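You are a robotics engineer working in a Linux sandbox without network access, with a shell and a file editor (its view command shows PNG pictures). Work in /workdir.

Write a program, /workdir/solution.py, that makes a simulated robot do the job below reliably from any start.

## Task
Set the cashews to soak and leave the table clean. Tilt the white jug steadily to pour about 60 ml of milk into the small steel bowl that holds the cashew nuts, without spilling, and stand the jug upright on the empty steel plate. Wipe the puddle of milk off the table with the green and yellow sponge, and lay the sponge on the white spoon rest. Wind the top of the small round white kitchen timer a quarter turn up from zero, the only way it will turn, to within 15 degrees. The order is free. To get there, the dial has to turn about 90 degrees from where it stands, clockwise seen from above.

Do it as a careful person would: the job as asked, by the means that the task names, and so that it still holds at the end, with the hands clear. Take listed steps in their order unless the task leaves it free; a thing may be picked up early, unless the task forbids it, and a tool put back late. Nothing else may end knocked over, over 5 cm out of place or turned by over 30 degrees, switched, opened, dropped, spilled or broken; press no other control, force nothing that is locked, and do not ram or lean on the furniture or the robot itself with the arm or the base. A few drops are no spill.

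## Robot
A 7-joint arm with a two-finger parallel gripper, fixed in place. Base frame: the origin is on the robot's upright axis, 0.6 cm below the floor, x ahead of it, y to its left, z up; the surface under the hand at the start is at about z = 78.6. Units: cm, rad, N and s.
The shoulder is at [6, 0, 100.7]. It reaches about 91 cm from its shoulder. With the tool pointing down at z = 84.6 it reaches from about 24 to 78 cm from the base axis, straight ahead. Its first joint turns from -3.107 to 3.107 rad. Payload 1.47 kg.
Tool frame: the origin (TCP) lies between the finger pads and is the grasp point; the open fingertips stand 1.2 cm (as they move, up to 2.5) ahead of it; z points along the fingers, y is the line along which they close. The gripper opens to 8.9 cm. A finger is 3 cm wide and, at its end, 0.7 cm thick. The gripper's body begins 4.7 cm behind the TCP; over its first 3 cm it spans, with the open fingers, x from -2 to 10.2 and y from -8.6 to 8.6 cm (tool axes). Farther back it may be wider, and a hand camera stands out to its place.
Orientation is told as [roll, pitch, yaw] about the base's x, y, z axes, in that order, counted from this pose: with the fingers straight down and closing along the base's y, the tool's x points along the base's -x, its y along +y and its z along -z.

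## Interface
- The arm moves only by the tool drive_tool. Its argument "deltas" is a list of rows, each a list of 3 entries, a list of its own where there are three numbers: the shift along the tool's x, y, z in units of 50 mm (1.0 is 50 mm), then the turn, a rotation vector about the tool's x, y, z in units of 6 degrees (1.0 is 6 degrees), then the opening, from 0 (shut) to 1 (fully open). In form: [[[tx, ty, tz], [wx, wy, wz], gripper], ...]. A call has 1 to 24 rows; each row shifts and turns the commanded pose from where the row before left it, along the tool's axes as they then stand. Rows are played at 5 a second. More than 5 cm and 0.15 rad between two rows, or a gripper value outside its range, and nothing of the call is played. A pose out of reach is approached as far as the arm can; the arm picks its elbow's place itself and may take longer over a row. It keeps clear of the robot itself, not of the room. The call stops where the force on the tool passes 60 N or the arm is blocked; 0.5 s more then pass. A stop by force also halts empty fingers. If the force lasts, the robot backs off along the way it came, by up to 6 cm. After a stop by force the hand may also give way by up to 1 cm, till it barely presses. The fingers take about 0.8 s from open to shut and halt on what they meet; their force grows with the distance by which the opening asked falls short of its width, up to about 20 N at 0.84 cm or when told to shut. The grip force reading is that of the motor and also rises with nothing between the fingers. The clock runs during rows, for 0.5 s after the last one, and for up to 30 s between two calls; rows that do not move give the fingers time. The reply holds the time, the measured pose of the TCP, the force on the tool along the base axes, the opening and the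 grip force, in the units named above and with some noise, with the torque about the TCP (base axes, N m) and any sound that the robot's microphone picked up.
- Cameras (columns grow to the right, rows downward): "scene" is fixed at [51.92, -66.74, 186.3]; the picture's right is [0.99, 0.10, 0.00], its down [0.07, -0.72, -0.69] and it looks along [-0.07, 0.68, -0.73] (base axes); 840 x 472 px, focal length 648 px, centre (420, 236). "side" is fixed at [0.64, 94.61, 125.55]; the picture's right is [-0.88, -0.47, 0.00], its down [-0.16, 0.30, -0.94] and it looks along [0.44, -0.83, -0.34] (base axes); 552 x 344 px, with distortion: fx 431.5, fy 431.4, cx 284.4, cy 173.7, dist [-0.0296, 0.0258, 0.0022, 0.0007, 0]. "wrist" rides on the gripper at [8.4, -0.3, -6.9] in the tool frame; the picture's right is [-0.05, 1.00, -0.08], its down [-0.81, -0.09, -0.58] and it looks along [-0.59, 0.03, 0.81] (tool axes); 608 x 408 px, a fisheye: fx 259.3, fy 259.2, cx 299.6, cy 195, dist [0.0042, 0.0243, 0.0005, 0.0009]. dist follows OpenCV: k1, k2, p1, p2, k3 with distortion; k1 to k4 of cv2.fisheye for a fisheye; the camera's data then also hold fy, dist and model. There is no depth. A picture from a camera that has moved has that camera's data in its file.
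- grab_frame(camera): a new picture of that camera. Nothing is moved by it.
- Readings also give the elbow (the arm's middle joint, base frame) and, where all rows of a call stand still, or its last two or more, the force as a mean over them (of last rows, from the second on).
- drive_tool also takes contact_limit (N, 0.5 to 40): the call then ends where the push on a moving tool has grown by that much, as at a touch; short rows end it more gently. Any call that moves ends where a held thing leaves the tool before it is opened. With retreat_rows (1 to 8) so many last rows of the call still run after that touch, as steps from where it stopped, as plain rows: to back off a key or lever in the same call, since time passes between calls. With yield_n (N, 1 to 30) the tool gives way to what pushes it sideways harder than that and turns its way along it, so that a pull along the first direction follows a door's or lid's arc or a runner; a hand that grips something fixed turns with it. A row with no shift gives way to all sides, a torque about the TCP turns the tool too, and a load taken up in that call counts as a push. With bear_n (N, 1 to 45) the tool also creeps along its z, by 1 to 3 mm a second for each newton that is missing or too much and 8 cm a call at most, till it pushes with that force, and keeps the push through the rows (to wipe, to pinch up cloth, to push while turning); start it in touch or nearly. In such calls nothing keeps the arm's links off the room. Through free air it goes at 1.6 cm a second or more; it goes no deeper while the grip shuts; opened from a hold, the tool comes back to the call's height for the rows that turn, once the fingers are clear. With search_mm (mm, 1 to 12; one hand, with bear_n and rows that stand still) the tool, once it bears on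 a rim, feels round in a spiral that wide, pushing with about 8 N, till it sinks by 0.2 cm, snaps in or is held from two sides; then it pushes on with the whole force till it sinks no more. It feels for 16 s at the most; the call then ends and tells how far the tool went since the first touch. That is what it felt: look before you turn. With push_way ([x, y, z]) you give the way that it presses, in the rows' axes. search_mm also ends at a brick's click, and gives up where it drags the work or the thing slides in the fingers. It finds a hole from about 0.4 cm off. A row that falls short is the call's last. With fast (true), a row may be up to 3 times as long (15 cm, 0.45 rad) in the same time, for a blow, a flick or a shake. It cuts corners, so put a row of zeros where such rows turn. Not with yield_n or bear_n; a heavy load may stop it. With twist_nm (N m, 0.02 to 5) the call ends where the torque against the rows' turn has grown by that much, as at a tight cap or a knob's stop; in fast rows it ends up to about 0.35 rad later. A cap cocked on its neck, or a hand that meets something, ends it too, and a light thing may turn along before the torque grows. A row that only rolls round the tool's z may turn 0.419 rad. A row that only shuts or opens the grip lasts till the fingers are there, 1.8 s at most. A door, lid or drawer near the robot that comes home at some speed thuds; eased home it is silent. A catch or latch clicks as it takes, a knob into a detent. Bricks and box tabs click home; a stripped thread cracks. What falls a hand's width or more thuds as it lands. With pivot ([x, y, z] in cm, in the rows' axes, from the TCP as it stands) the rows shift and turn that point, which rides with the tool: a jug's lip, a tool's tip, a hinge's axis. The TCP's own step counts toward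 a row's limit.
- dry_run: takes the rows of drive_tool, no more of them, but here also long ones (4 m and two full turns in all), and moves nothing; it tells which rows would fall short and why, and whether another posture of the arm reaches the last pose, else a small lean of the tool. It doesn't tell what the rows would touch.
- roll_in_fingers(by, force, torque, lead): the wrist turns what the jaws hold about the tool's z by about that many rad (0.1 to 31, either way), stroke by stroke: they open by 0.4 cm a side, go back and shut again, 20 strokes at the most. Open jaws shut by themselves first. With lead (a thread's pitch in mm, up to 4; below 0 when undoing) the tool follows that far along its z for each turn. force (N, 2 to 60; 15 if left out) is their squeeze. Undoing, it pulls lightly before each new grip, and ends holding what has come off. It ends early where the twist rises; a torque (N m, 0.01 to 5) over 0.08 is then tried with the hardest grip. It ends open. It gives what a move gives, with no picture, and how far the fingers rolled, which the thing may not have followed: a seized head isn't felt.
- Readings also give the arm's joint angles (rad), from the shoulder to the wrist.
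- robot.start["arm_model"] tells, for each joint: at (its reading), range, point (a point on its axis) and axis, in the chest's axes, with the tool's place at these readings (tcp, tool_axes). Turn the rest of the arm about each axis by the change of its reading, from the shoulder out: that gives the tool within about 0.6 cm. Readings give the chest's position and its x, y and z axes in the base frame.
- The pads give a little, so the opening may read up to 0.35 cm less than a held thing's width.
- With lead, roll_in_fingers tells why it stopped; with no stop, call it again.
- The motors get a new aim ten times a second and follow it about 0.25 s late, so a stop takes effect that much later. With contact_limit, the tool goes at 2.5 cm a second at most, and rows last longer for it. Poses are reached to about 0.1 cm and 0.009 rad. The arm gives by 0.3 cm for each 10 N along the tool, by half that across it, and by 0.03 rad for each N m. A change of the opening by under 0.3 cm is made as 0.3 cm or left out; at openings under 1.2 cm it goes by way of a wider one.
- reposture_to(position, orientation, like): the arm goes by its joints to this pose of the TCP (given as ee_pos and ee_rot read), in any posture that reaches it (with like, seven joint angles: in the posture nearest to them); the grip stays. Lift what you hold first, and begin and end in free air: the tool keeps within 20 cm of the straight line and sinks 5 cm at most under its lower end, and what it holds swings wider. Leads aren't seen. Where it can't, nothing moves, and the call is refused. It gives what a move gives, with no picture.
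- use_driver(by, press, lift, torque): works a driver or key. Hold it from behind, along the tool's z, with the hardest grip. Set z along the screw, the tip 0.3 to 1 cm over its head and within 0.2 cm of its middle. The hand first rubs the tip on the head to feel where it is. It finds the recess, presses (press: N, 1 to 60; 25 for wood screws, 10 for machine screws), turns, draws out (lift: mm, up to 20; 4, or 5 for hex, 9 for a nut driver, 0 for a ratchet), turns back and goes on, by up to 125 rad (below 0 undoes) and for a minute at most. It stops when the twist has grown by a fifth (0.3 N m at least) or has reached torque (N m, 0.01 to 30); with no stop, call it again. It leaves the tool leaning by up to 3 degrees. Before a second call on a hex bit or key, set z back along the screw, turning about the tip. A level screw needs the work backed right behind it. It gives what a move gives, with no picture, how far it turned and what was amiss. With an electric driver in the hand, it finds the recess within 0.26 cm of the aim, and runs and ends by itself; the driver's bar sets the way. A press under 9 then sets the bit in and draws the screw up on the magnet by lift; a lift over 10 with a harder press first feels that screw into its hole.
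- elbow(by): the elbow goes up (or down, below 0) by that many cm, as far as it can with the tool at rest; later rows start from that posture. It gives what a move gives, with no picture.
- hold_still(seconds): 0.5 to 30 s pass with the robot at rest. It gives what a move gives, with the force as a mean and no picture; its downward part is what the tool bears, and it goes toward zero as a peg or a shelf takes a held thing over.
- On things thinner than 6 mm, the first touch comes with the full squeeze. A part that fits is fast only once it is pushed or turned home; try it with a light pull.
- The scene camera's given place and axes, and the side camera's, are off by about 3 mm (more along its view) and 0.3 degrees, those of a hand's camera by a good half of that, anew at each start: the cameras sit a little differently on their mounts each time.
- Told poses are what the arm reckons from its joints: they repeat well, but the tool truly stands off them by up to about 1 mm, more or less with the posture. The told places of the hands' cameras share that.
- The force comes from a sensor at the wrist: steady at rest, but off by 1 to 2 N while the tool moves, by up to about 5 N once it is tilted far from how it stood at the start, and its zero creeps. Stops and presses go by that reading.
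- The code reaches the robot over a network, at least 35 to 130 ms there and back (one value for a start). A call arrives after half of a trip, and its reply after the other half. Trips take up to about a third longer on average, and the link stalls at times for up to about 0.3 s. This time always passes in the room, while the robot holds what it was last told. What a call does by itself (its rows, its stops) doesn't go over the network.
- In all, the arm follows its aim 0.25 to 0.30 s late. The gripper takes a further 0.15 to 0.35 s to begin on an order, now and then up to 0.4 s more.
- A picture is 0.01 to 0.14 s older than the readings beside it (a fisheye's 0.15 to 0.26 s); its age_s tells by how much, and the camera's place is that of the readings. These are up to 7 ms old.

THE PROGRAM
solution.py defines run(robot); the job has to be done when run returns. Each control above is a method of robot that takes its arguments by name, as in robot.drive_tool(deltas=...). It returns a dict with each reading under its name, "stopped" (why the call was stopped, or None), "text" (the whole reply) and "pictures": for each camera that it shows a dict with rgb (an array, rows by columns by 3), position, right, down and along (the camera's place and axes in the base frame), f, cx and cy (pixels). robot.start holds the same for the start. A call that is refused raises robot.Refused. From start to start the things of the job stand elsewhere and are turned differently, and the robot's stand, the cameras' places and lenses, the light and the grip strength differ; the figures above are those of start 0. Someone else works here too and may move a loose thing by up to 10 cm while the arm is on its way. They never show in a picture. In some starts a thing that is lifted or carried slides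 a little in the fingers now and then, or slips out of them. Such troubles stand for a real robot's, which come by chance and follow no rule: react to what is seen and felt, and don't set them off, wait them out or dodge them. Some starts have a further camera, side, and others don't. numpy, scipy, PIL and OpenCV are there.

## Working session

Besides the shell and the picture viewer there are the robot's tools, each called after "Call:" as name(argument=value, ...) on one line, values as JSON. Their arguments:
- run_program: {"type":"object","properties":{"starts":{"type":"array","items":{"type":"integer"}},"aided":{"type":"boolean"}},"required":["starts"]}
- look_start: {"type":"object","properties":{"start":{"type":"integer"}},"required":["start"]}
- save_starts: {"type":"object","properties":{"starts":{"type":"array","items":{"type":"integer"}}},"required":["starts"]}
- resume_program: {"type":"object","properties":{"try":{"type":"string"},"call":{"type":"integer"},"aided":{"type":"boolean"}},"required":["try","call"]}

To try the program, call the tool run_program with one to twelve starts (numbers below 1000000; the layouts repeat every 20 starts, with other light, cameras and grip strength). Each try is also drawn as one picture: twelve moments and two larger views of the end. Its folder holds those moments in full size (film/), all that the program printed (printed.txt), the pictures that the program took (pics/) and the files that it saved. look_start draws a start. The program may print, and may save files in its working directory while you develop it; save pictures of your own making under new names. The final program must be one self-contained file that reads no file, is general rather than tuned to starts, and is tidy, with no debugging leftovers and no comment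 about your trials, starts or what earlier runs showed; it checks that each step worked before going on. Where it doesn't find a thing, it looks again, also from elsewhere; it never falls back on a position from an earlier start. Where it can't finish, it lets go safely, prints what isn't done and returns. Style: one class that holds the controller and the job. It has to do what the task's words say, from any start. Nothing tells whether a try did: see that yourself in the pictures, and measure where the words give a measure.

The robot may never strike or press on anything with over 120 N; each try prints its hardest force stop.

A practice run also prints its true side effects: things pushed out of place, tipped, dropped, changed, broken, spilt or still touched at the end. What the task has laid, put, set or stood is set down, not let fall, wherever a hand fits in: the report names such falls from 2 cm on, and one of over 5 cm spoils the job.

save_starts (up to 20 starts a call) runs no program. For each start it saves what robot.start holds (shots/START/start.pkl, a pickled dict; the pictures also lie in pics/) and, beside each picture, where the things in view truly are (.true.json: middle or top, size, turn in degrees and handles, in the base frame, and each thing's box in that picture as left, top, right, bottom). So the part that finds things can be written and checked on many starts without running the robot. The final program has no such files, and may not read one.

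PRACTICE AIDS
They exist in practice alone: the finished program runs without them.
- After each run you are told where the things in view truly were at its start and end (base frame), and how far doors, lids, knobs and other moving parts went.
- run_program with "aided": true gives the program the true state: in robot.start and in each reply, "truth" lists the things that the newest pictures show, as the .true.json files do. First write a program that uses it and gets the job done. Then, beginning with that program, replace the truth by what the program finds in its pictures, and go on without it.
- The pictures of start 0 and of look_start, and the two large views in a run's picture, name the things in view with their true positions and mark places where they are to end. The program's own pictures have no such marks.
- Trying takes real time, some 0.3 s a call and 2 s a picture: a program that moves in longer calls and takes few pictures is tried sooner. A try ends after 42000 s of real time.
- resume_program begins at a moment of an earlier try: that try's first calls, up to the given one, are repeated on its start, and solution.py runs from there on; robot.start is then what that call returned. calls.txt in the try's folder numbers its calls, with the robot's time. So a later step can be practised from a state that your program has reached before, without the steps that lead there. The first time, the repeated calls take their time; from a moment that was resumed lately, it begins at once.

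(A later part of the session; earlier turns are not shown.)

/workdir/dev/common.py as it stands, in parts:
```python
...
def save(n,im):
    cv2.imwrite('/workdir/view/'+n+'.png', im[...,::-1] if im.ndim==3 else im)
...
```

View /workdir/view/a.png

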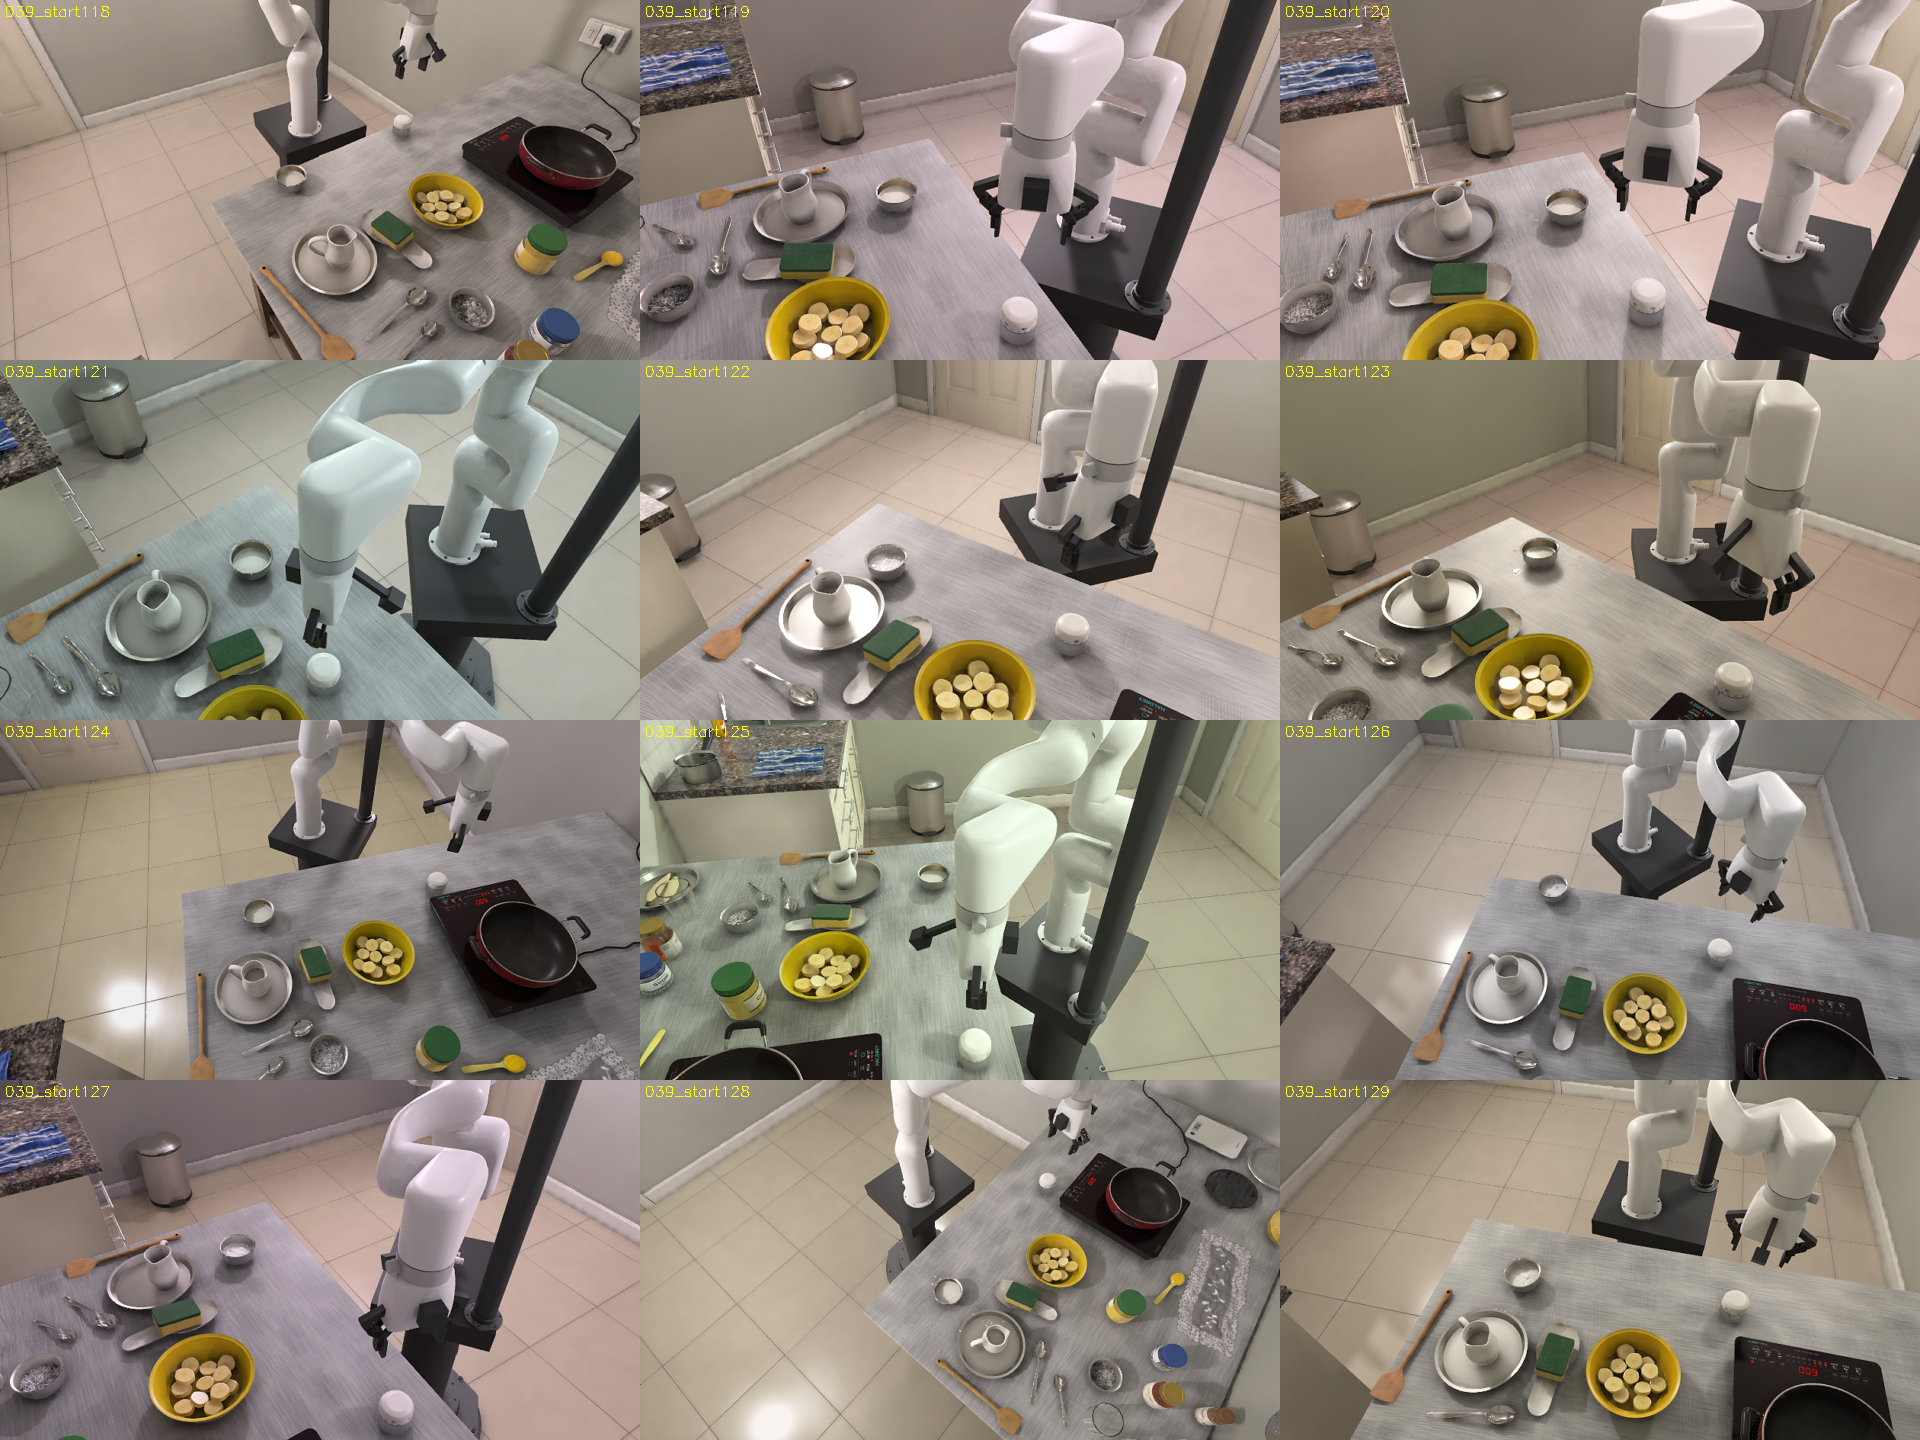

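```bash
cd /workdir; md5sum solution.py dev/old/v9/solution.py; wc -l solution.py; ls; ls -d */ | head -50; ls runs 2>/dev/null | tail -20
```

```text
017661178fce3f183ca3bd8f697fcf26  solution.py
017661178fce3f183ca3bd8f697fcf26  dev/old/v9/solution.py
1486 solution.py
dev
pics
runs
shots
solution.py
start0
view
dev/
pics/
runs/
shots/
start0/
view/
038_start101
038_start113
038_start114
038_start115
038_start116
038_start117
038_start85
038_start94
039_start118
039_start119
039_start120
039_start121
039_start122
039_start123
039_start124
039_start125
039_start126
039_start127
039_start128
039_start129
```

```bash
cd /workdir; find . -maxdepth 3 -type d -path '*039*' | head -40; grep -n "open(\|imwrite\|pickle\|truth\|savez" solution.py
```

```text
./runs/039_start126
./runs/039_start126/film
./runs/039_start126/pics
./runs/039_start125
./runs/039_start125/film
./runs/039_start125/pics
./runs/039_start122
./runs/039_start122/film
./runs/039_start122/pics
./runs/039_start121
./runs/039_start121/film
./runs/039_start121/pics
./runs/039_start123
./runs/039_start123/film
./runs/039_start123/pics
./runs/039_start128
./runs/039_start128/film
./runs/039_start128/pics
./runs/039_start127
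./runs/039_start127/film
./runs/039_start127/pics
./runs/039_start120
./runs/039_start120/film
./runs/039_start120/pics
./runs/039_start118
./runs/039_start118/film
./runs/039_start118/pics
./runs/039_start124
./runs/039_start124/film
./runs/039_start124/pics
./runs/039_start119
./runs/039_start119/film
./runs/039_start119/pics
./runs/039_start129
./runs/039_start129/film
./runs/039_start129/pics
```

```bash
cd /workdir/runs; for s in 123 128; do echo == $s; ls 039_start$s 039_start$s/film; ls 039_start$s/pics | grep png | tr '\n' ' '; echo; cat 039_start$s/printed.txt | tail -40; done
```

```text
== 123
039_start123:
calls.txt
film
film.png
pics
printed.txt
solution.py

039_start123/film:
00_0s.png
01_40s.png
02_58s.png
03_73s.png
04_84s.png
05_102s.png
06_122s.png
07_144s.png
08_165s.png
09_196s.png
10_232s.png
11_268s.png
000_scene.png 000_side.png 000_wrist.png 003_wrist.png 007_wrist.png 010_wrist.png 014_wrist.png 017_wrist.png 021_wrist.png 026_wrist.png 029_wrist.png 034_wrist.png 039_scene.png 046_wrist.png 053_wrist.png 060_wrist.png 063_scene.png 067_wrist.png 077_wrist.png 079_wrist.png 085_wrist.png 092_wrist.png 096_wrist.png 100_wrist.png 104_wrist.png 108_wrist.png 114_wrist.png 119_wrist.png 121_scene.png 127_wrist.png 129_wrist.png 141_wrist.png 146_wrist.png 150_wrist.png 156_wrist.png 160_wrist.png 164_wrist.png 167_wrist.png 170_wrist.png 174_wrist.png 178_wrist.png 181_wrist.png 192_wrist.png 195_wrist.png 205_wrist.png 
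poured 64 ml
wound the timer to 92 degrees
all done
== 128
039_start128:
calls.txt
film
film.png
pics
printed.txt
solution.py

039_start128/film:
00_0s.png
01_36s.png
02_54s.png
03_72s.png
04_94s.png
05_111s.png
06_140s.png
07_159s.png
08_201s.png
09_233s.png
10_290s.png
11_333s.png
000_scene.png 000_side.png 000_wrist.png 003_wrist.png 007_wrist.png 010_wrist.png 014_wrist.png 017_wrist.png 021_wrist.png 026_wrist.png 029_wrist.png 034_wrist.png 039_scene.png 046_wrist.png 048_wrist.png 058_wrist.png 063_wrist.png 066_wrist.png 071_wrist.png 081_wrist.png 083_wrist.png 093_wrist.png 097_wrist.png 101_wrist.png 106_wrist.png 118_wrist.png 124_wrist.png 131_wrist.png 134_scene.png 138_wrist.png 147_wrist.png 149_wrist.png 155_wrist.png 162_wrist.png 165_wrist.png 169_wrist.png 172_wrist.png 177_wrist.png 182_wrist.png 187_wrist.png 189_scene.png 195_wrist.png 197_wrist.png 209_wrist.png 213_wrist.png 217_wrist.png 223_wrist.png 227_wrist.png 230_wrist.png 234_wrist.png 244_wrist.png 247_wrist.png 257_wrist.png 260_wrist.png 270_wrist.png 
soak_cashews: the jug has slid in the fingers
soak_cashews: the jug has slid in the fingers
poured 64 ml
wound the timer to 89 degrees
all done
```

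```bash
cd /workdir/runs; python3 -c "
from PIL import Image
ims=[Image.open(p).convert('RGB') for p in ['039_start123/film/11_268s.png','039_start128/film/11_333s.png']]
print([i.size for i in ims])
ims=[i.resize((1400,int(i.size[1]*1400/i.size[0])),Image.LANCZOS) for i in ims]
W=1400;H=sum(i.size[1] for i in ims)
o=Image.new('RGB',(W,H));y=0
for i in ims:o.paste(i,(0,y));y+=i.size[1]
o.save('/workdir/view/b.png')
"; cat 039_start123/calls.txt | cut -c1-110 | sed -n 60,130p
```

```text
[(640, 400), (640, 400)]
60 99.7 s drive_tool
61 102.5 s drive_tool
62 105.3 s drive_tool
63 106.4 s hold_still
64 106.5 s grab_frame
65 107.6 s hold_still
66 107.7 s grab_frame
67 112.3 s drive_tool
68 113.9 s drive_tool
69 116.0 s drive_tool
70 117.0 s hold_still
71 117.1 s grab_frame
72 122.1 s hold_still
73 123.1 s drive_tool
74 124.5 s reposture_to
75 125.5 s drive_tool
76 126.6 s hold_still
77 126.7 s grab_frame
78 127.8 s drive_tool
79 128.9 s hold_still
80 129.0 s grab_frame
81 130.1 s drive_tool
82 132.8 s reposture_to
83 133.9 s hold_still
84 134.0 s grab_frame
85 136.2 s reposture_to
86 137.2 s hold_still
87 137.3 s grab_frame
88 138.4 s reposture_to
89 139.8 s drive_tool
90 140.9 s hold_still
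91 140.9 s grab_frame
92 142.8 s drive_tool
93 143.6 s drive_tool
94 146.6 s drive_tool
95 147.7 s hold_still
96 147.8 s grab_frame
97 150.2 s drive_tool
98 151.9 s drive_tool
99 153.0 s hold_still
100 153.1 s grab_frame
101 154.3 s hold_still
102 154.4 s grab_frame
103 155.4 s drive_tool
104 157.4 s drive_tool
105 158.6 s drive_tool
106 159.5 s drive_tool
107 160.6 s hold_still
108 160.7 s grab_frame
109 161.9 s hold_still
110 162.0 s grab_frame
111 165.3 s drive_tool
112 170.7 s drive_tool
113 174.9 s drive_tool
114 176.0 s drive_tool
115 177.6 s drive_tool
116 178.5 s drive_tool
117 179.7 s drive_tool
118 181.1 s drive_tool
119 182.2 s hold_still
120 182.3 s grab_frame
121 183.8 s drive_tool
122 185.0 s drive_tool
123 186.1 s hold_still
124 186.2 s grab_frame
125 188.7 s drive_tool
126 190.9 s drive_tool
127 192.0 s hold_still
128 192.1 s grab_frame
129 196.3 s drive_tool
130 198.2 s drive_tool
```

View /workdir/view/b.png

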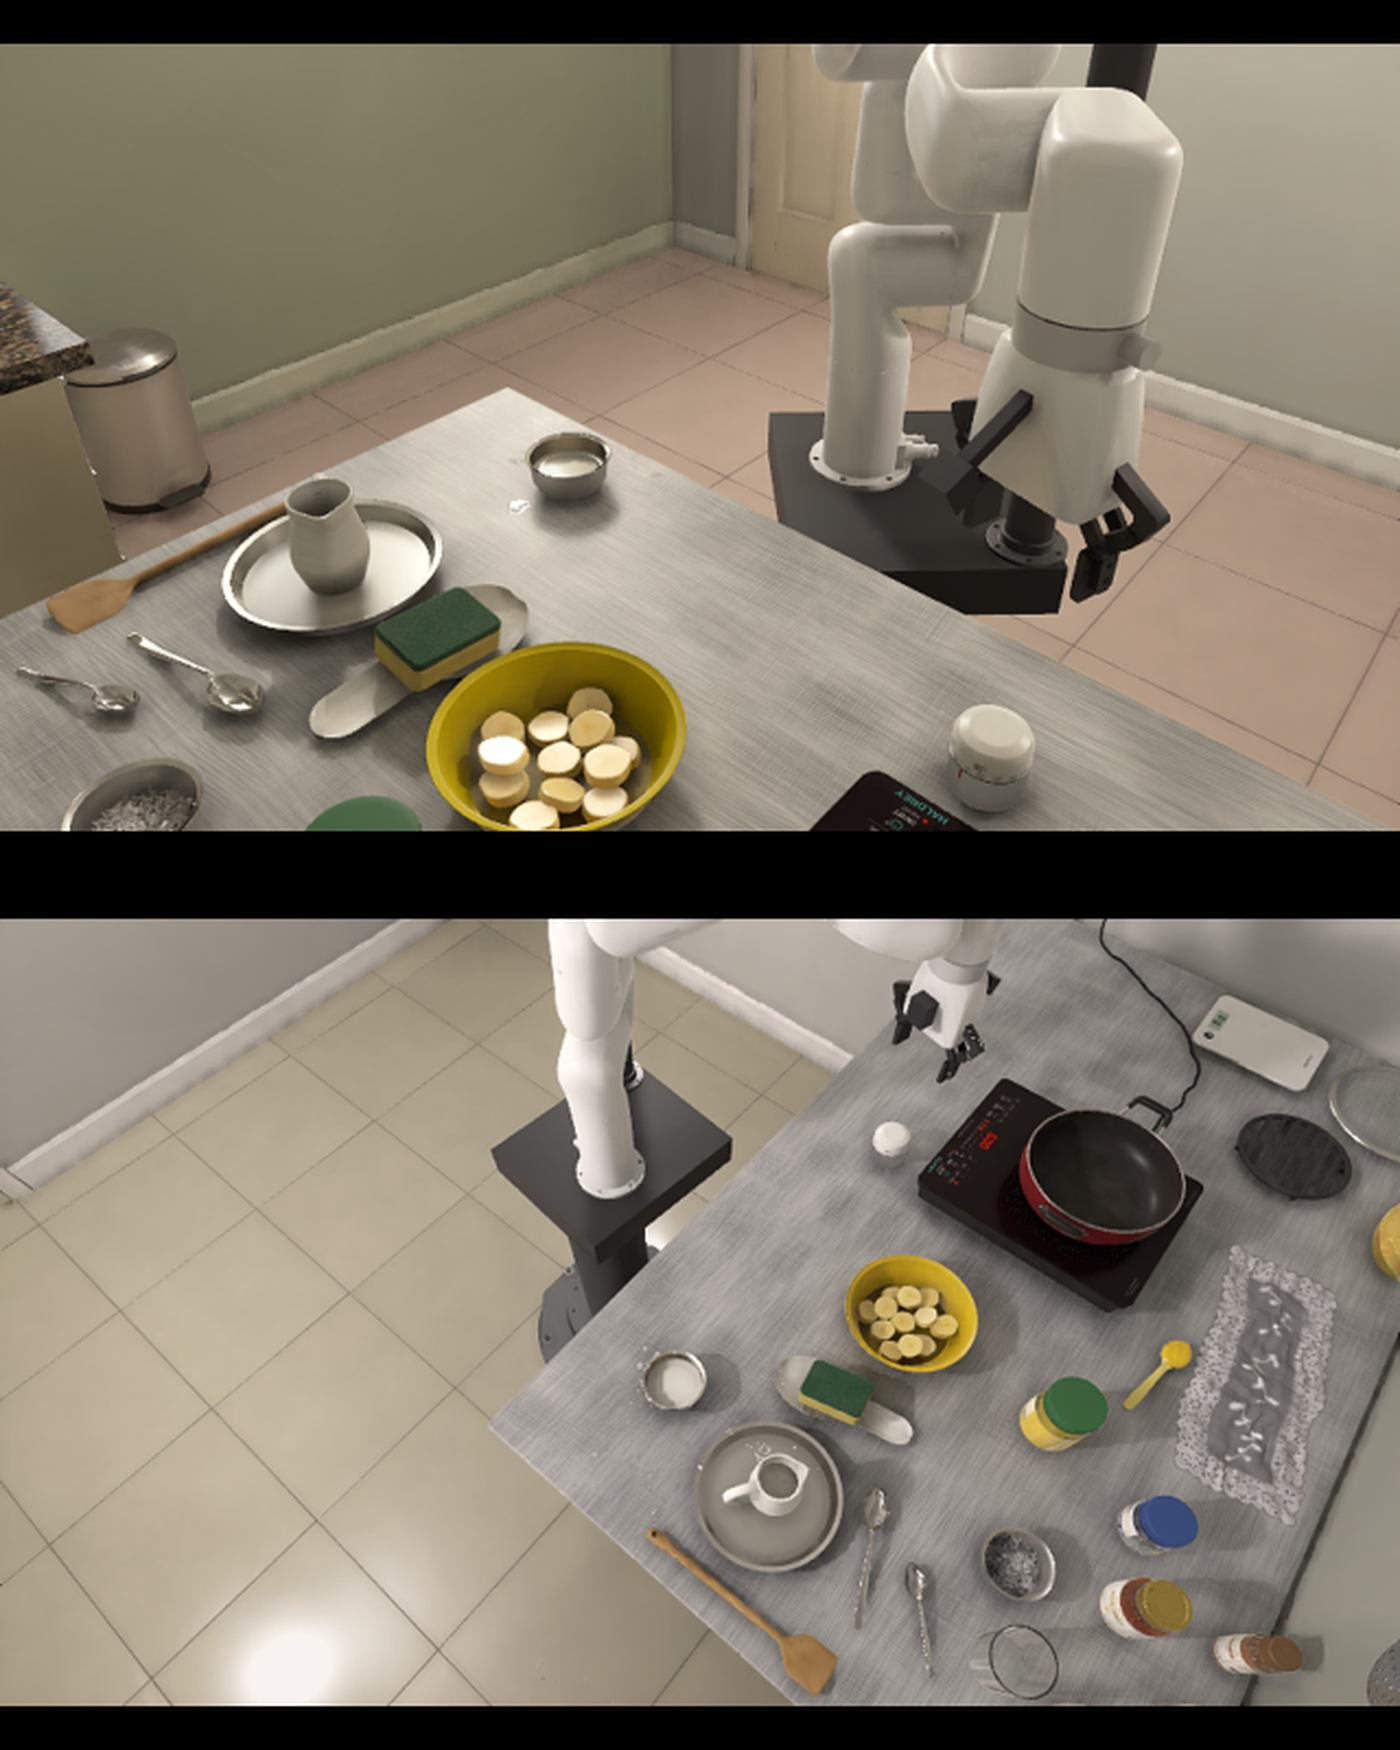

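```bash
cd /workdir/runs; python3 -c "
from PIL import Image, ImageDraw
import glob,os
rows=[]
for s,box in ((123,(170,160,330,280)),(128,(230,170,410,305))):
    fs=sorted(glob.glob(f'039_start{s}/film/*.png'))
    for f in fs:
        i=Image.open(f).convert('RGB').crop(box).resize((400,300),Image.LANCZOS)
        ImageDraw.Draw(i).text((4,4),f'{s} '+os.path.basename(f),fill=(255,0,0))
        rows.append(i)
o=Image.new('RGB',(1600,1800))
for k,i in enumerate(rows):o.paste(i,((k%4)*400,(k//4)*300))
o.save('/workdir/view/c.png')
"
```

```text
(no output)
```

View /workdir/view/c.png

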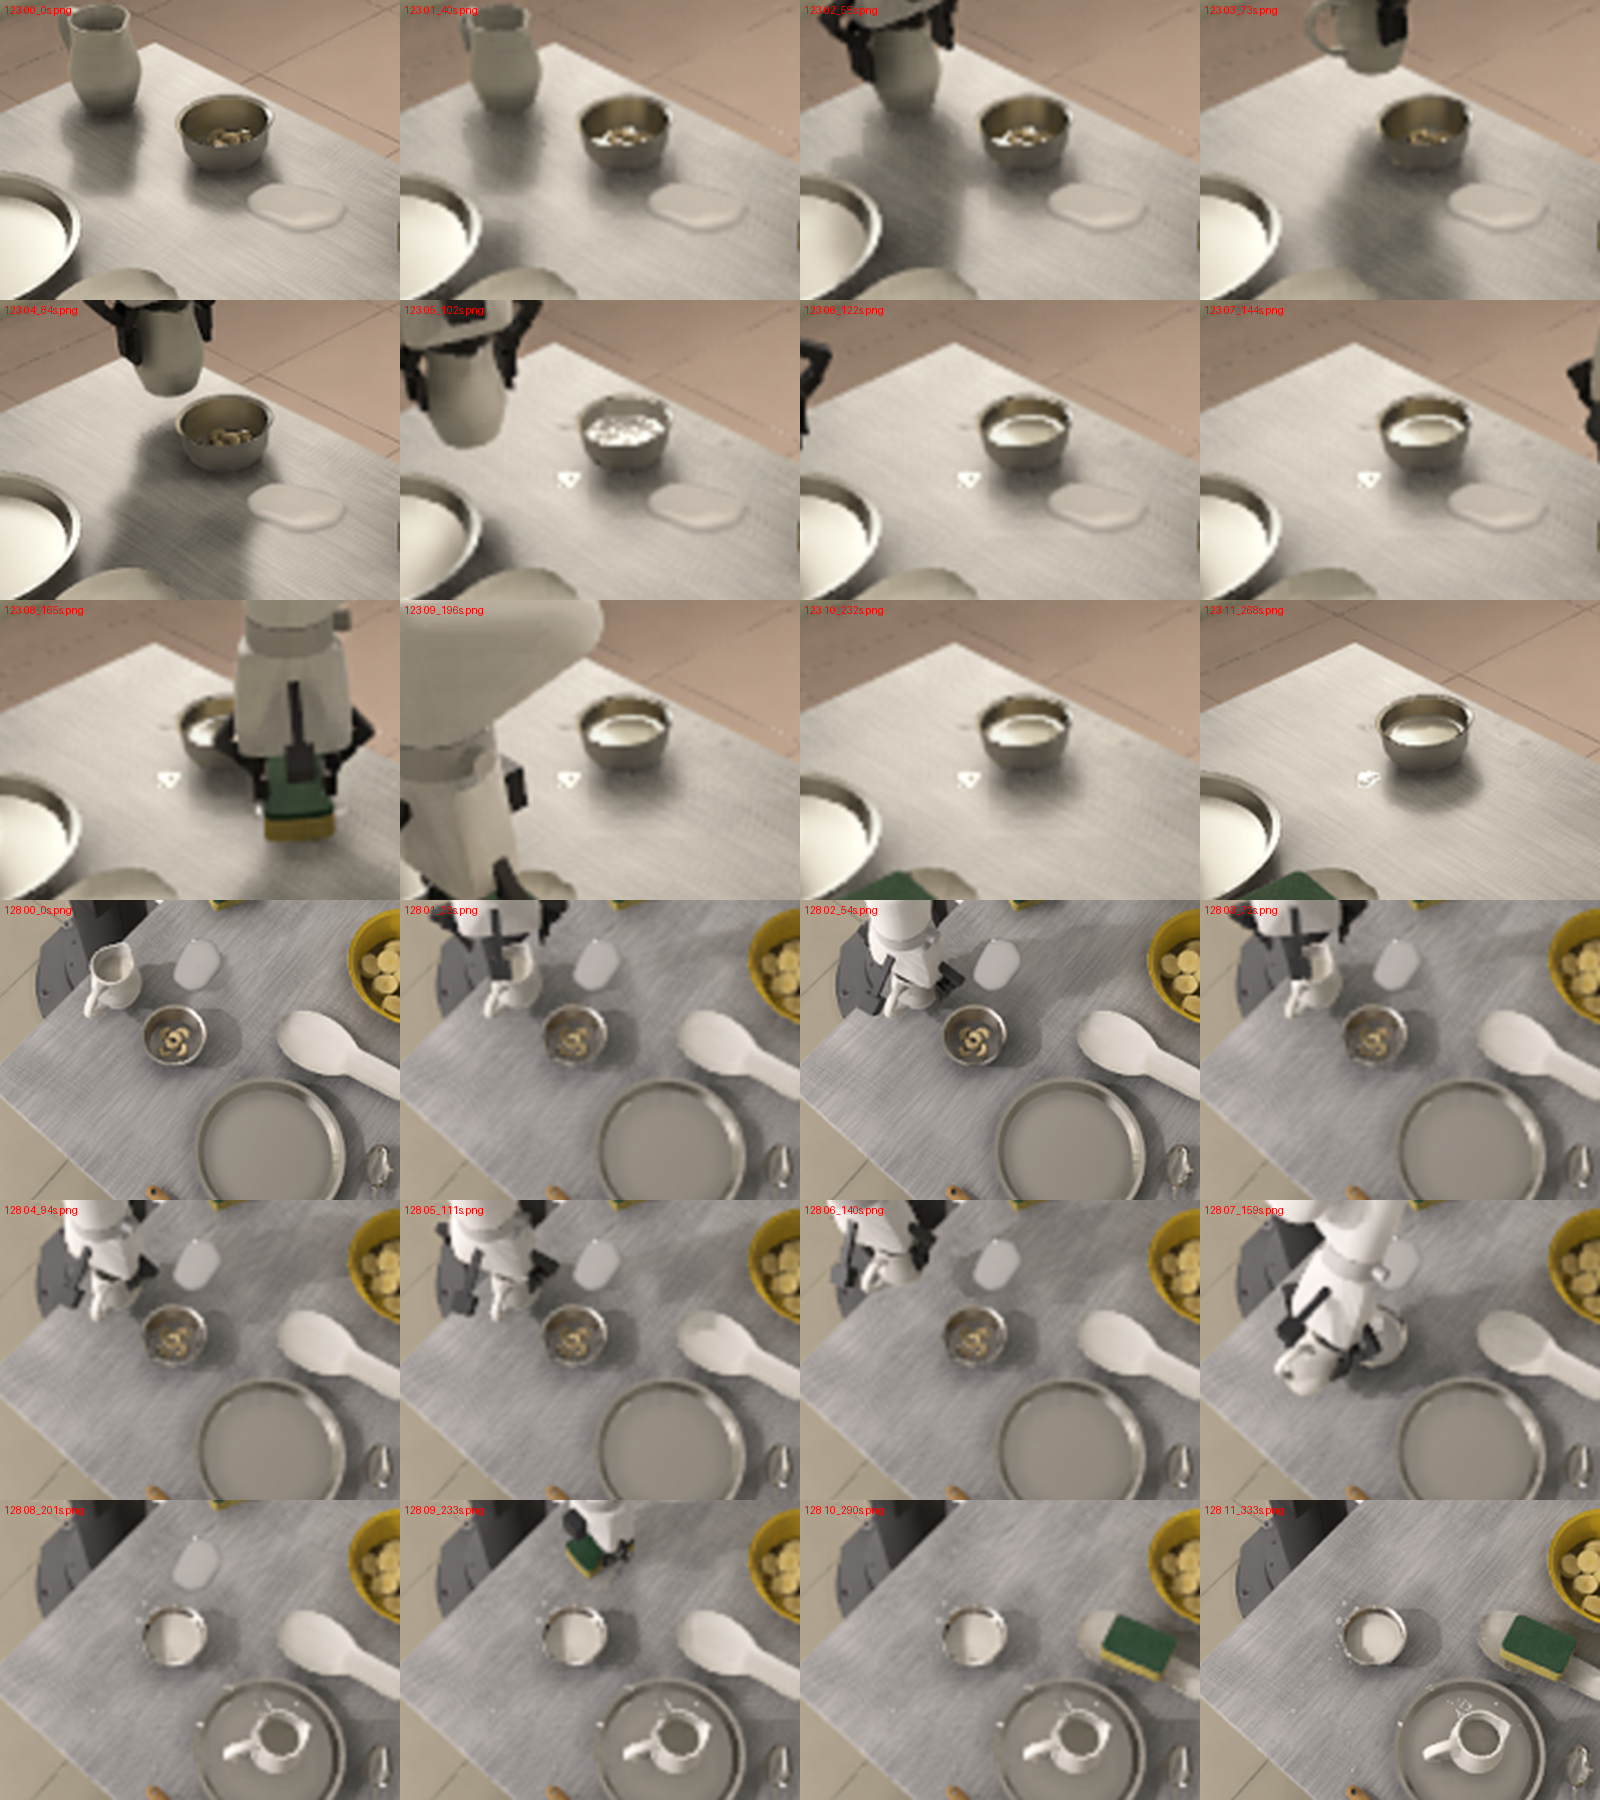

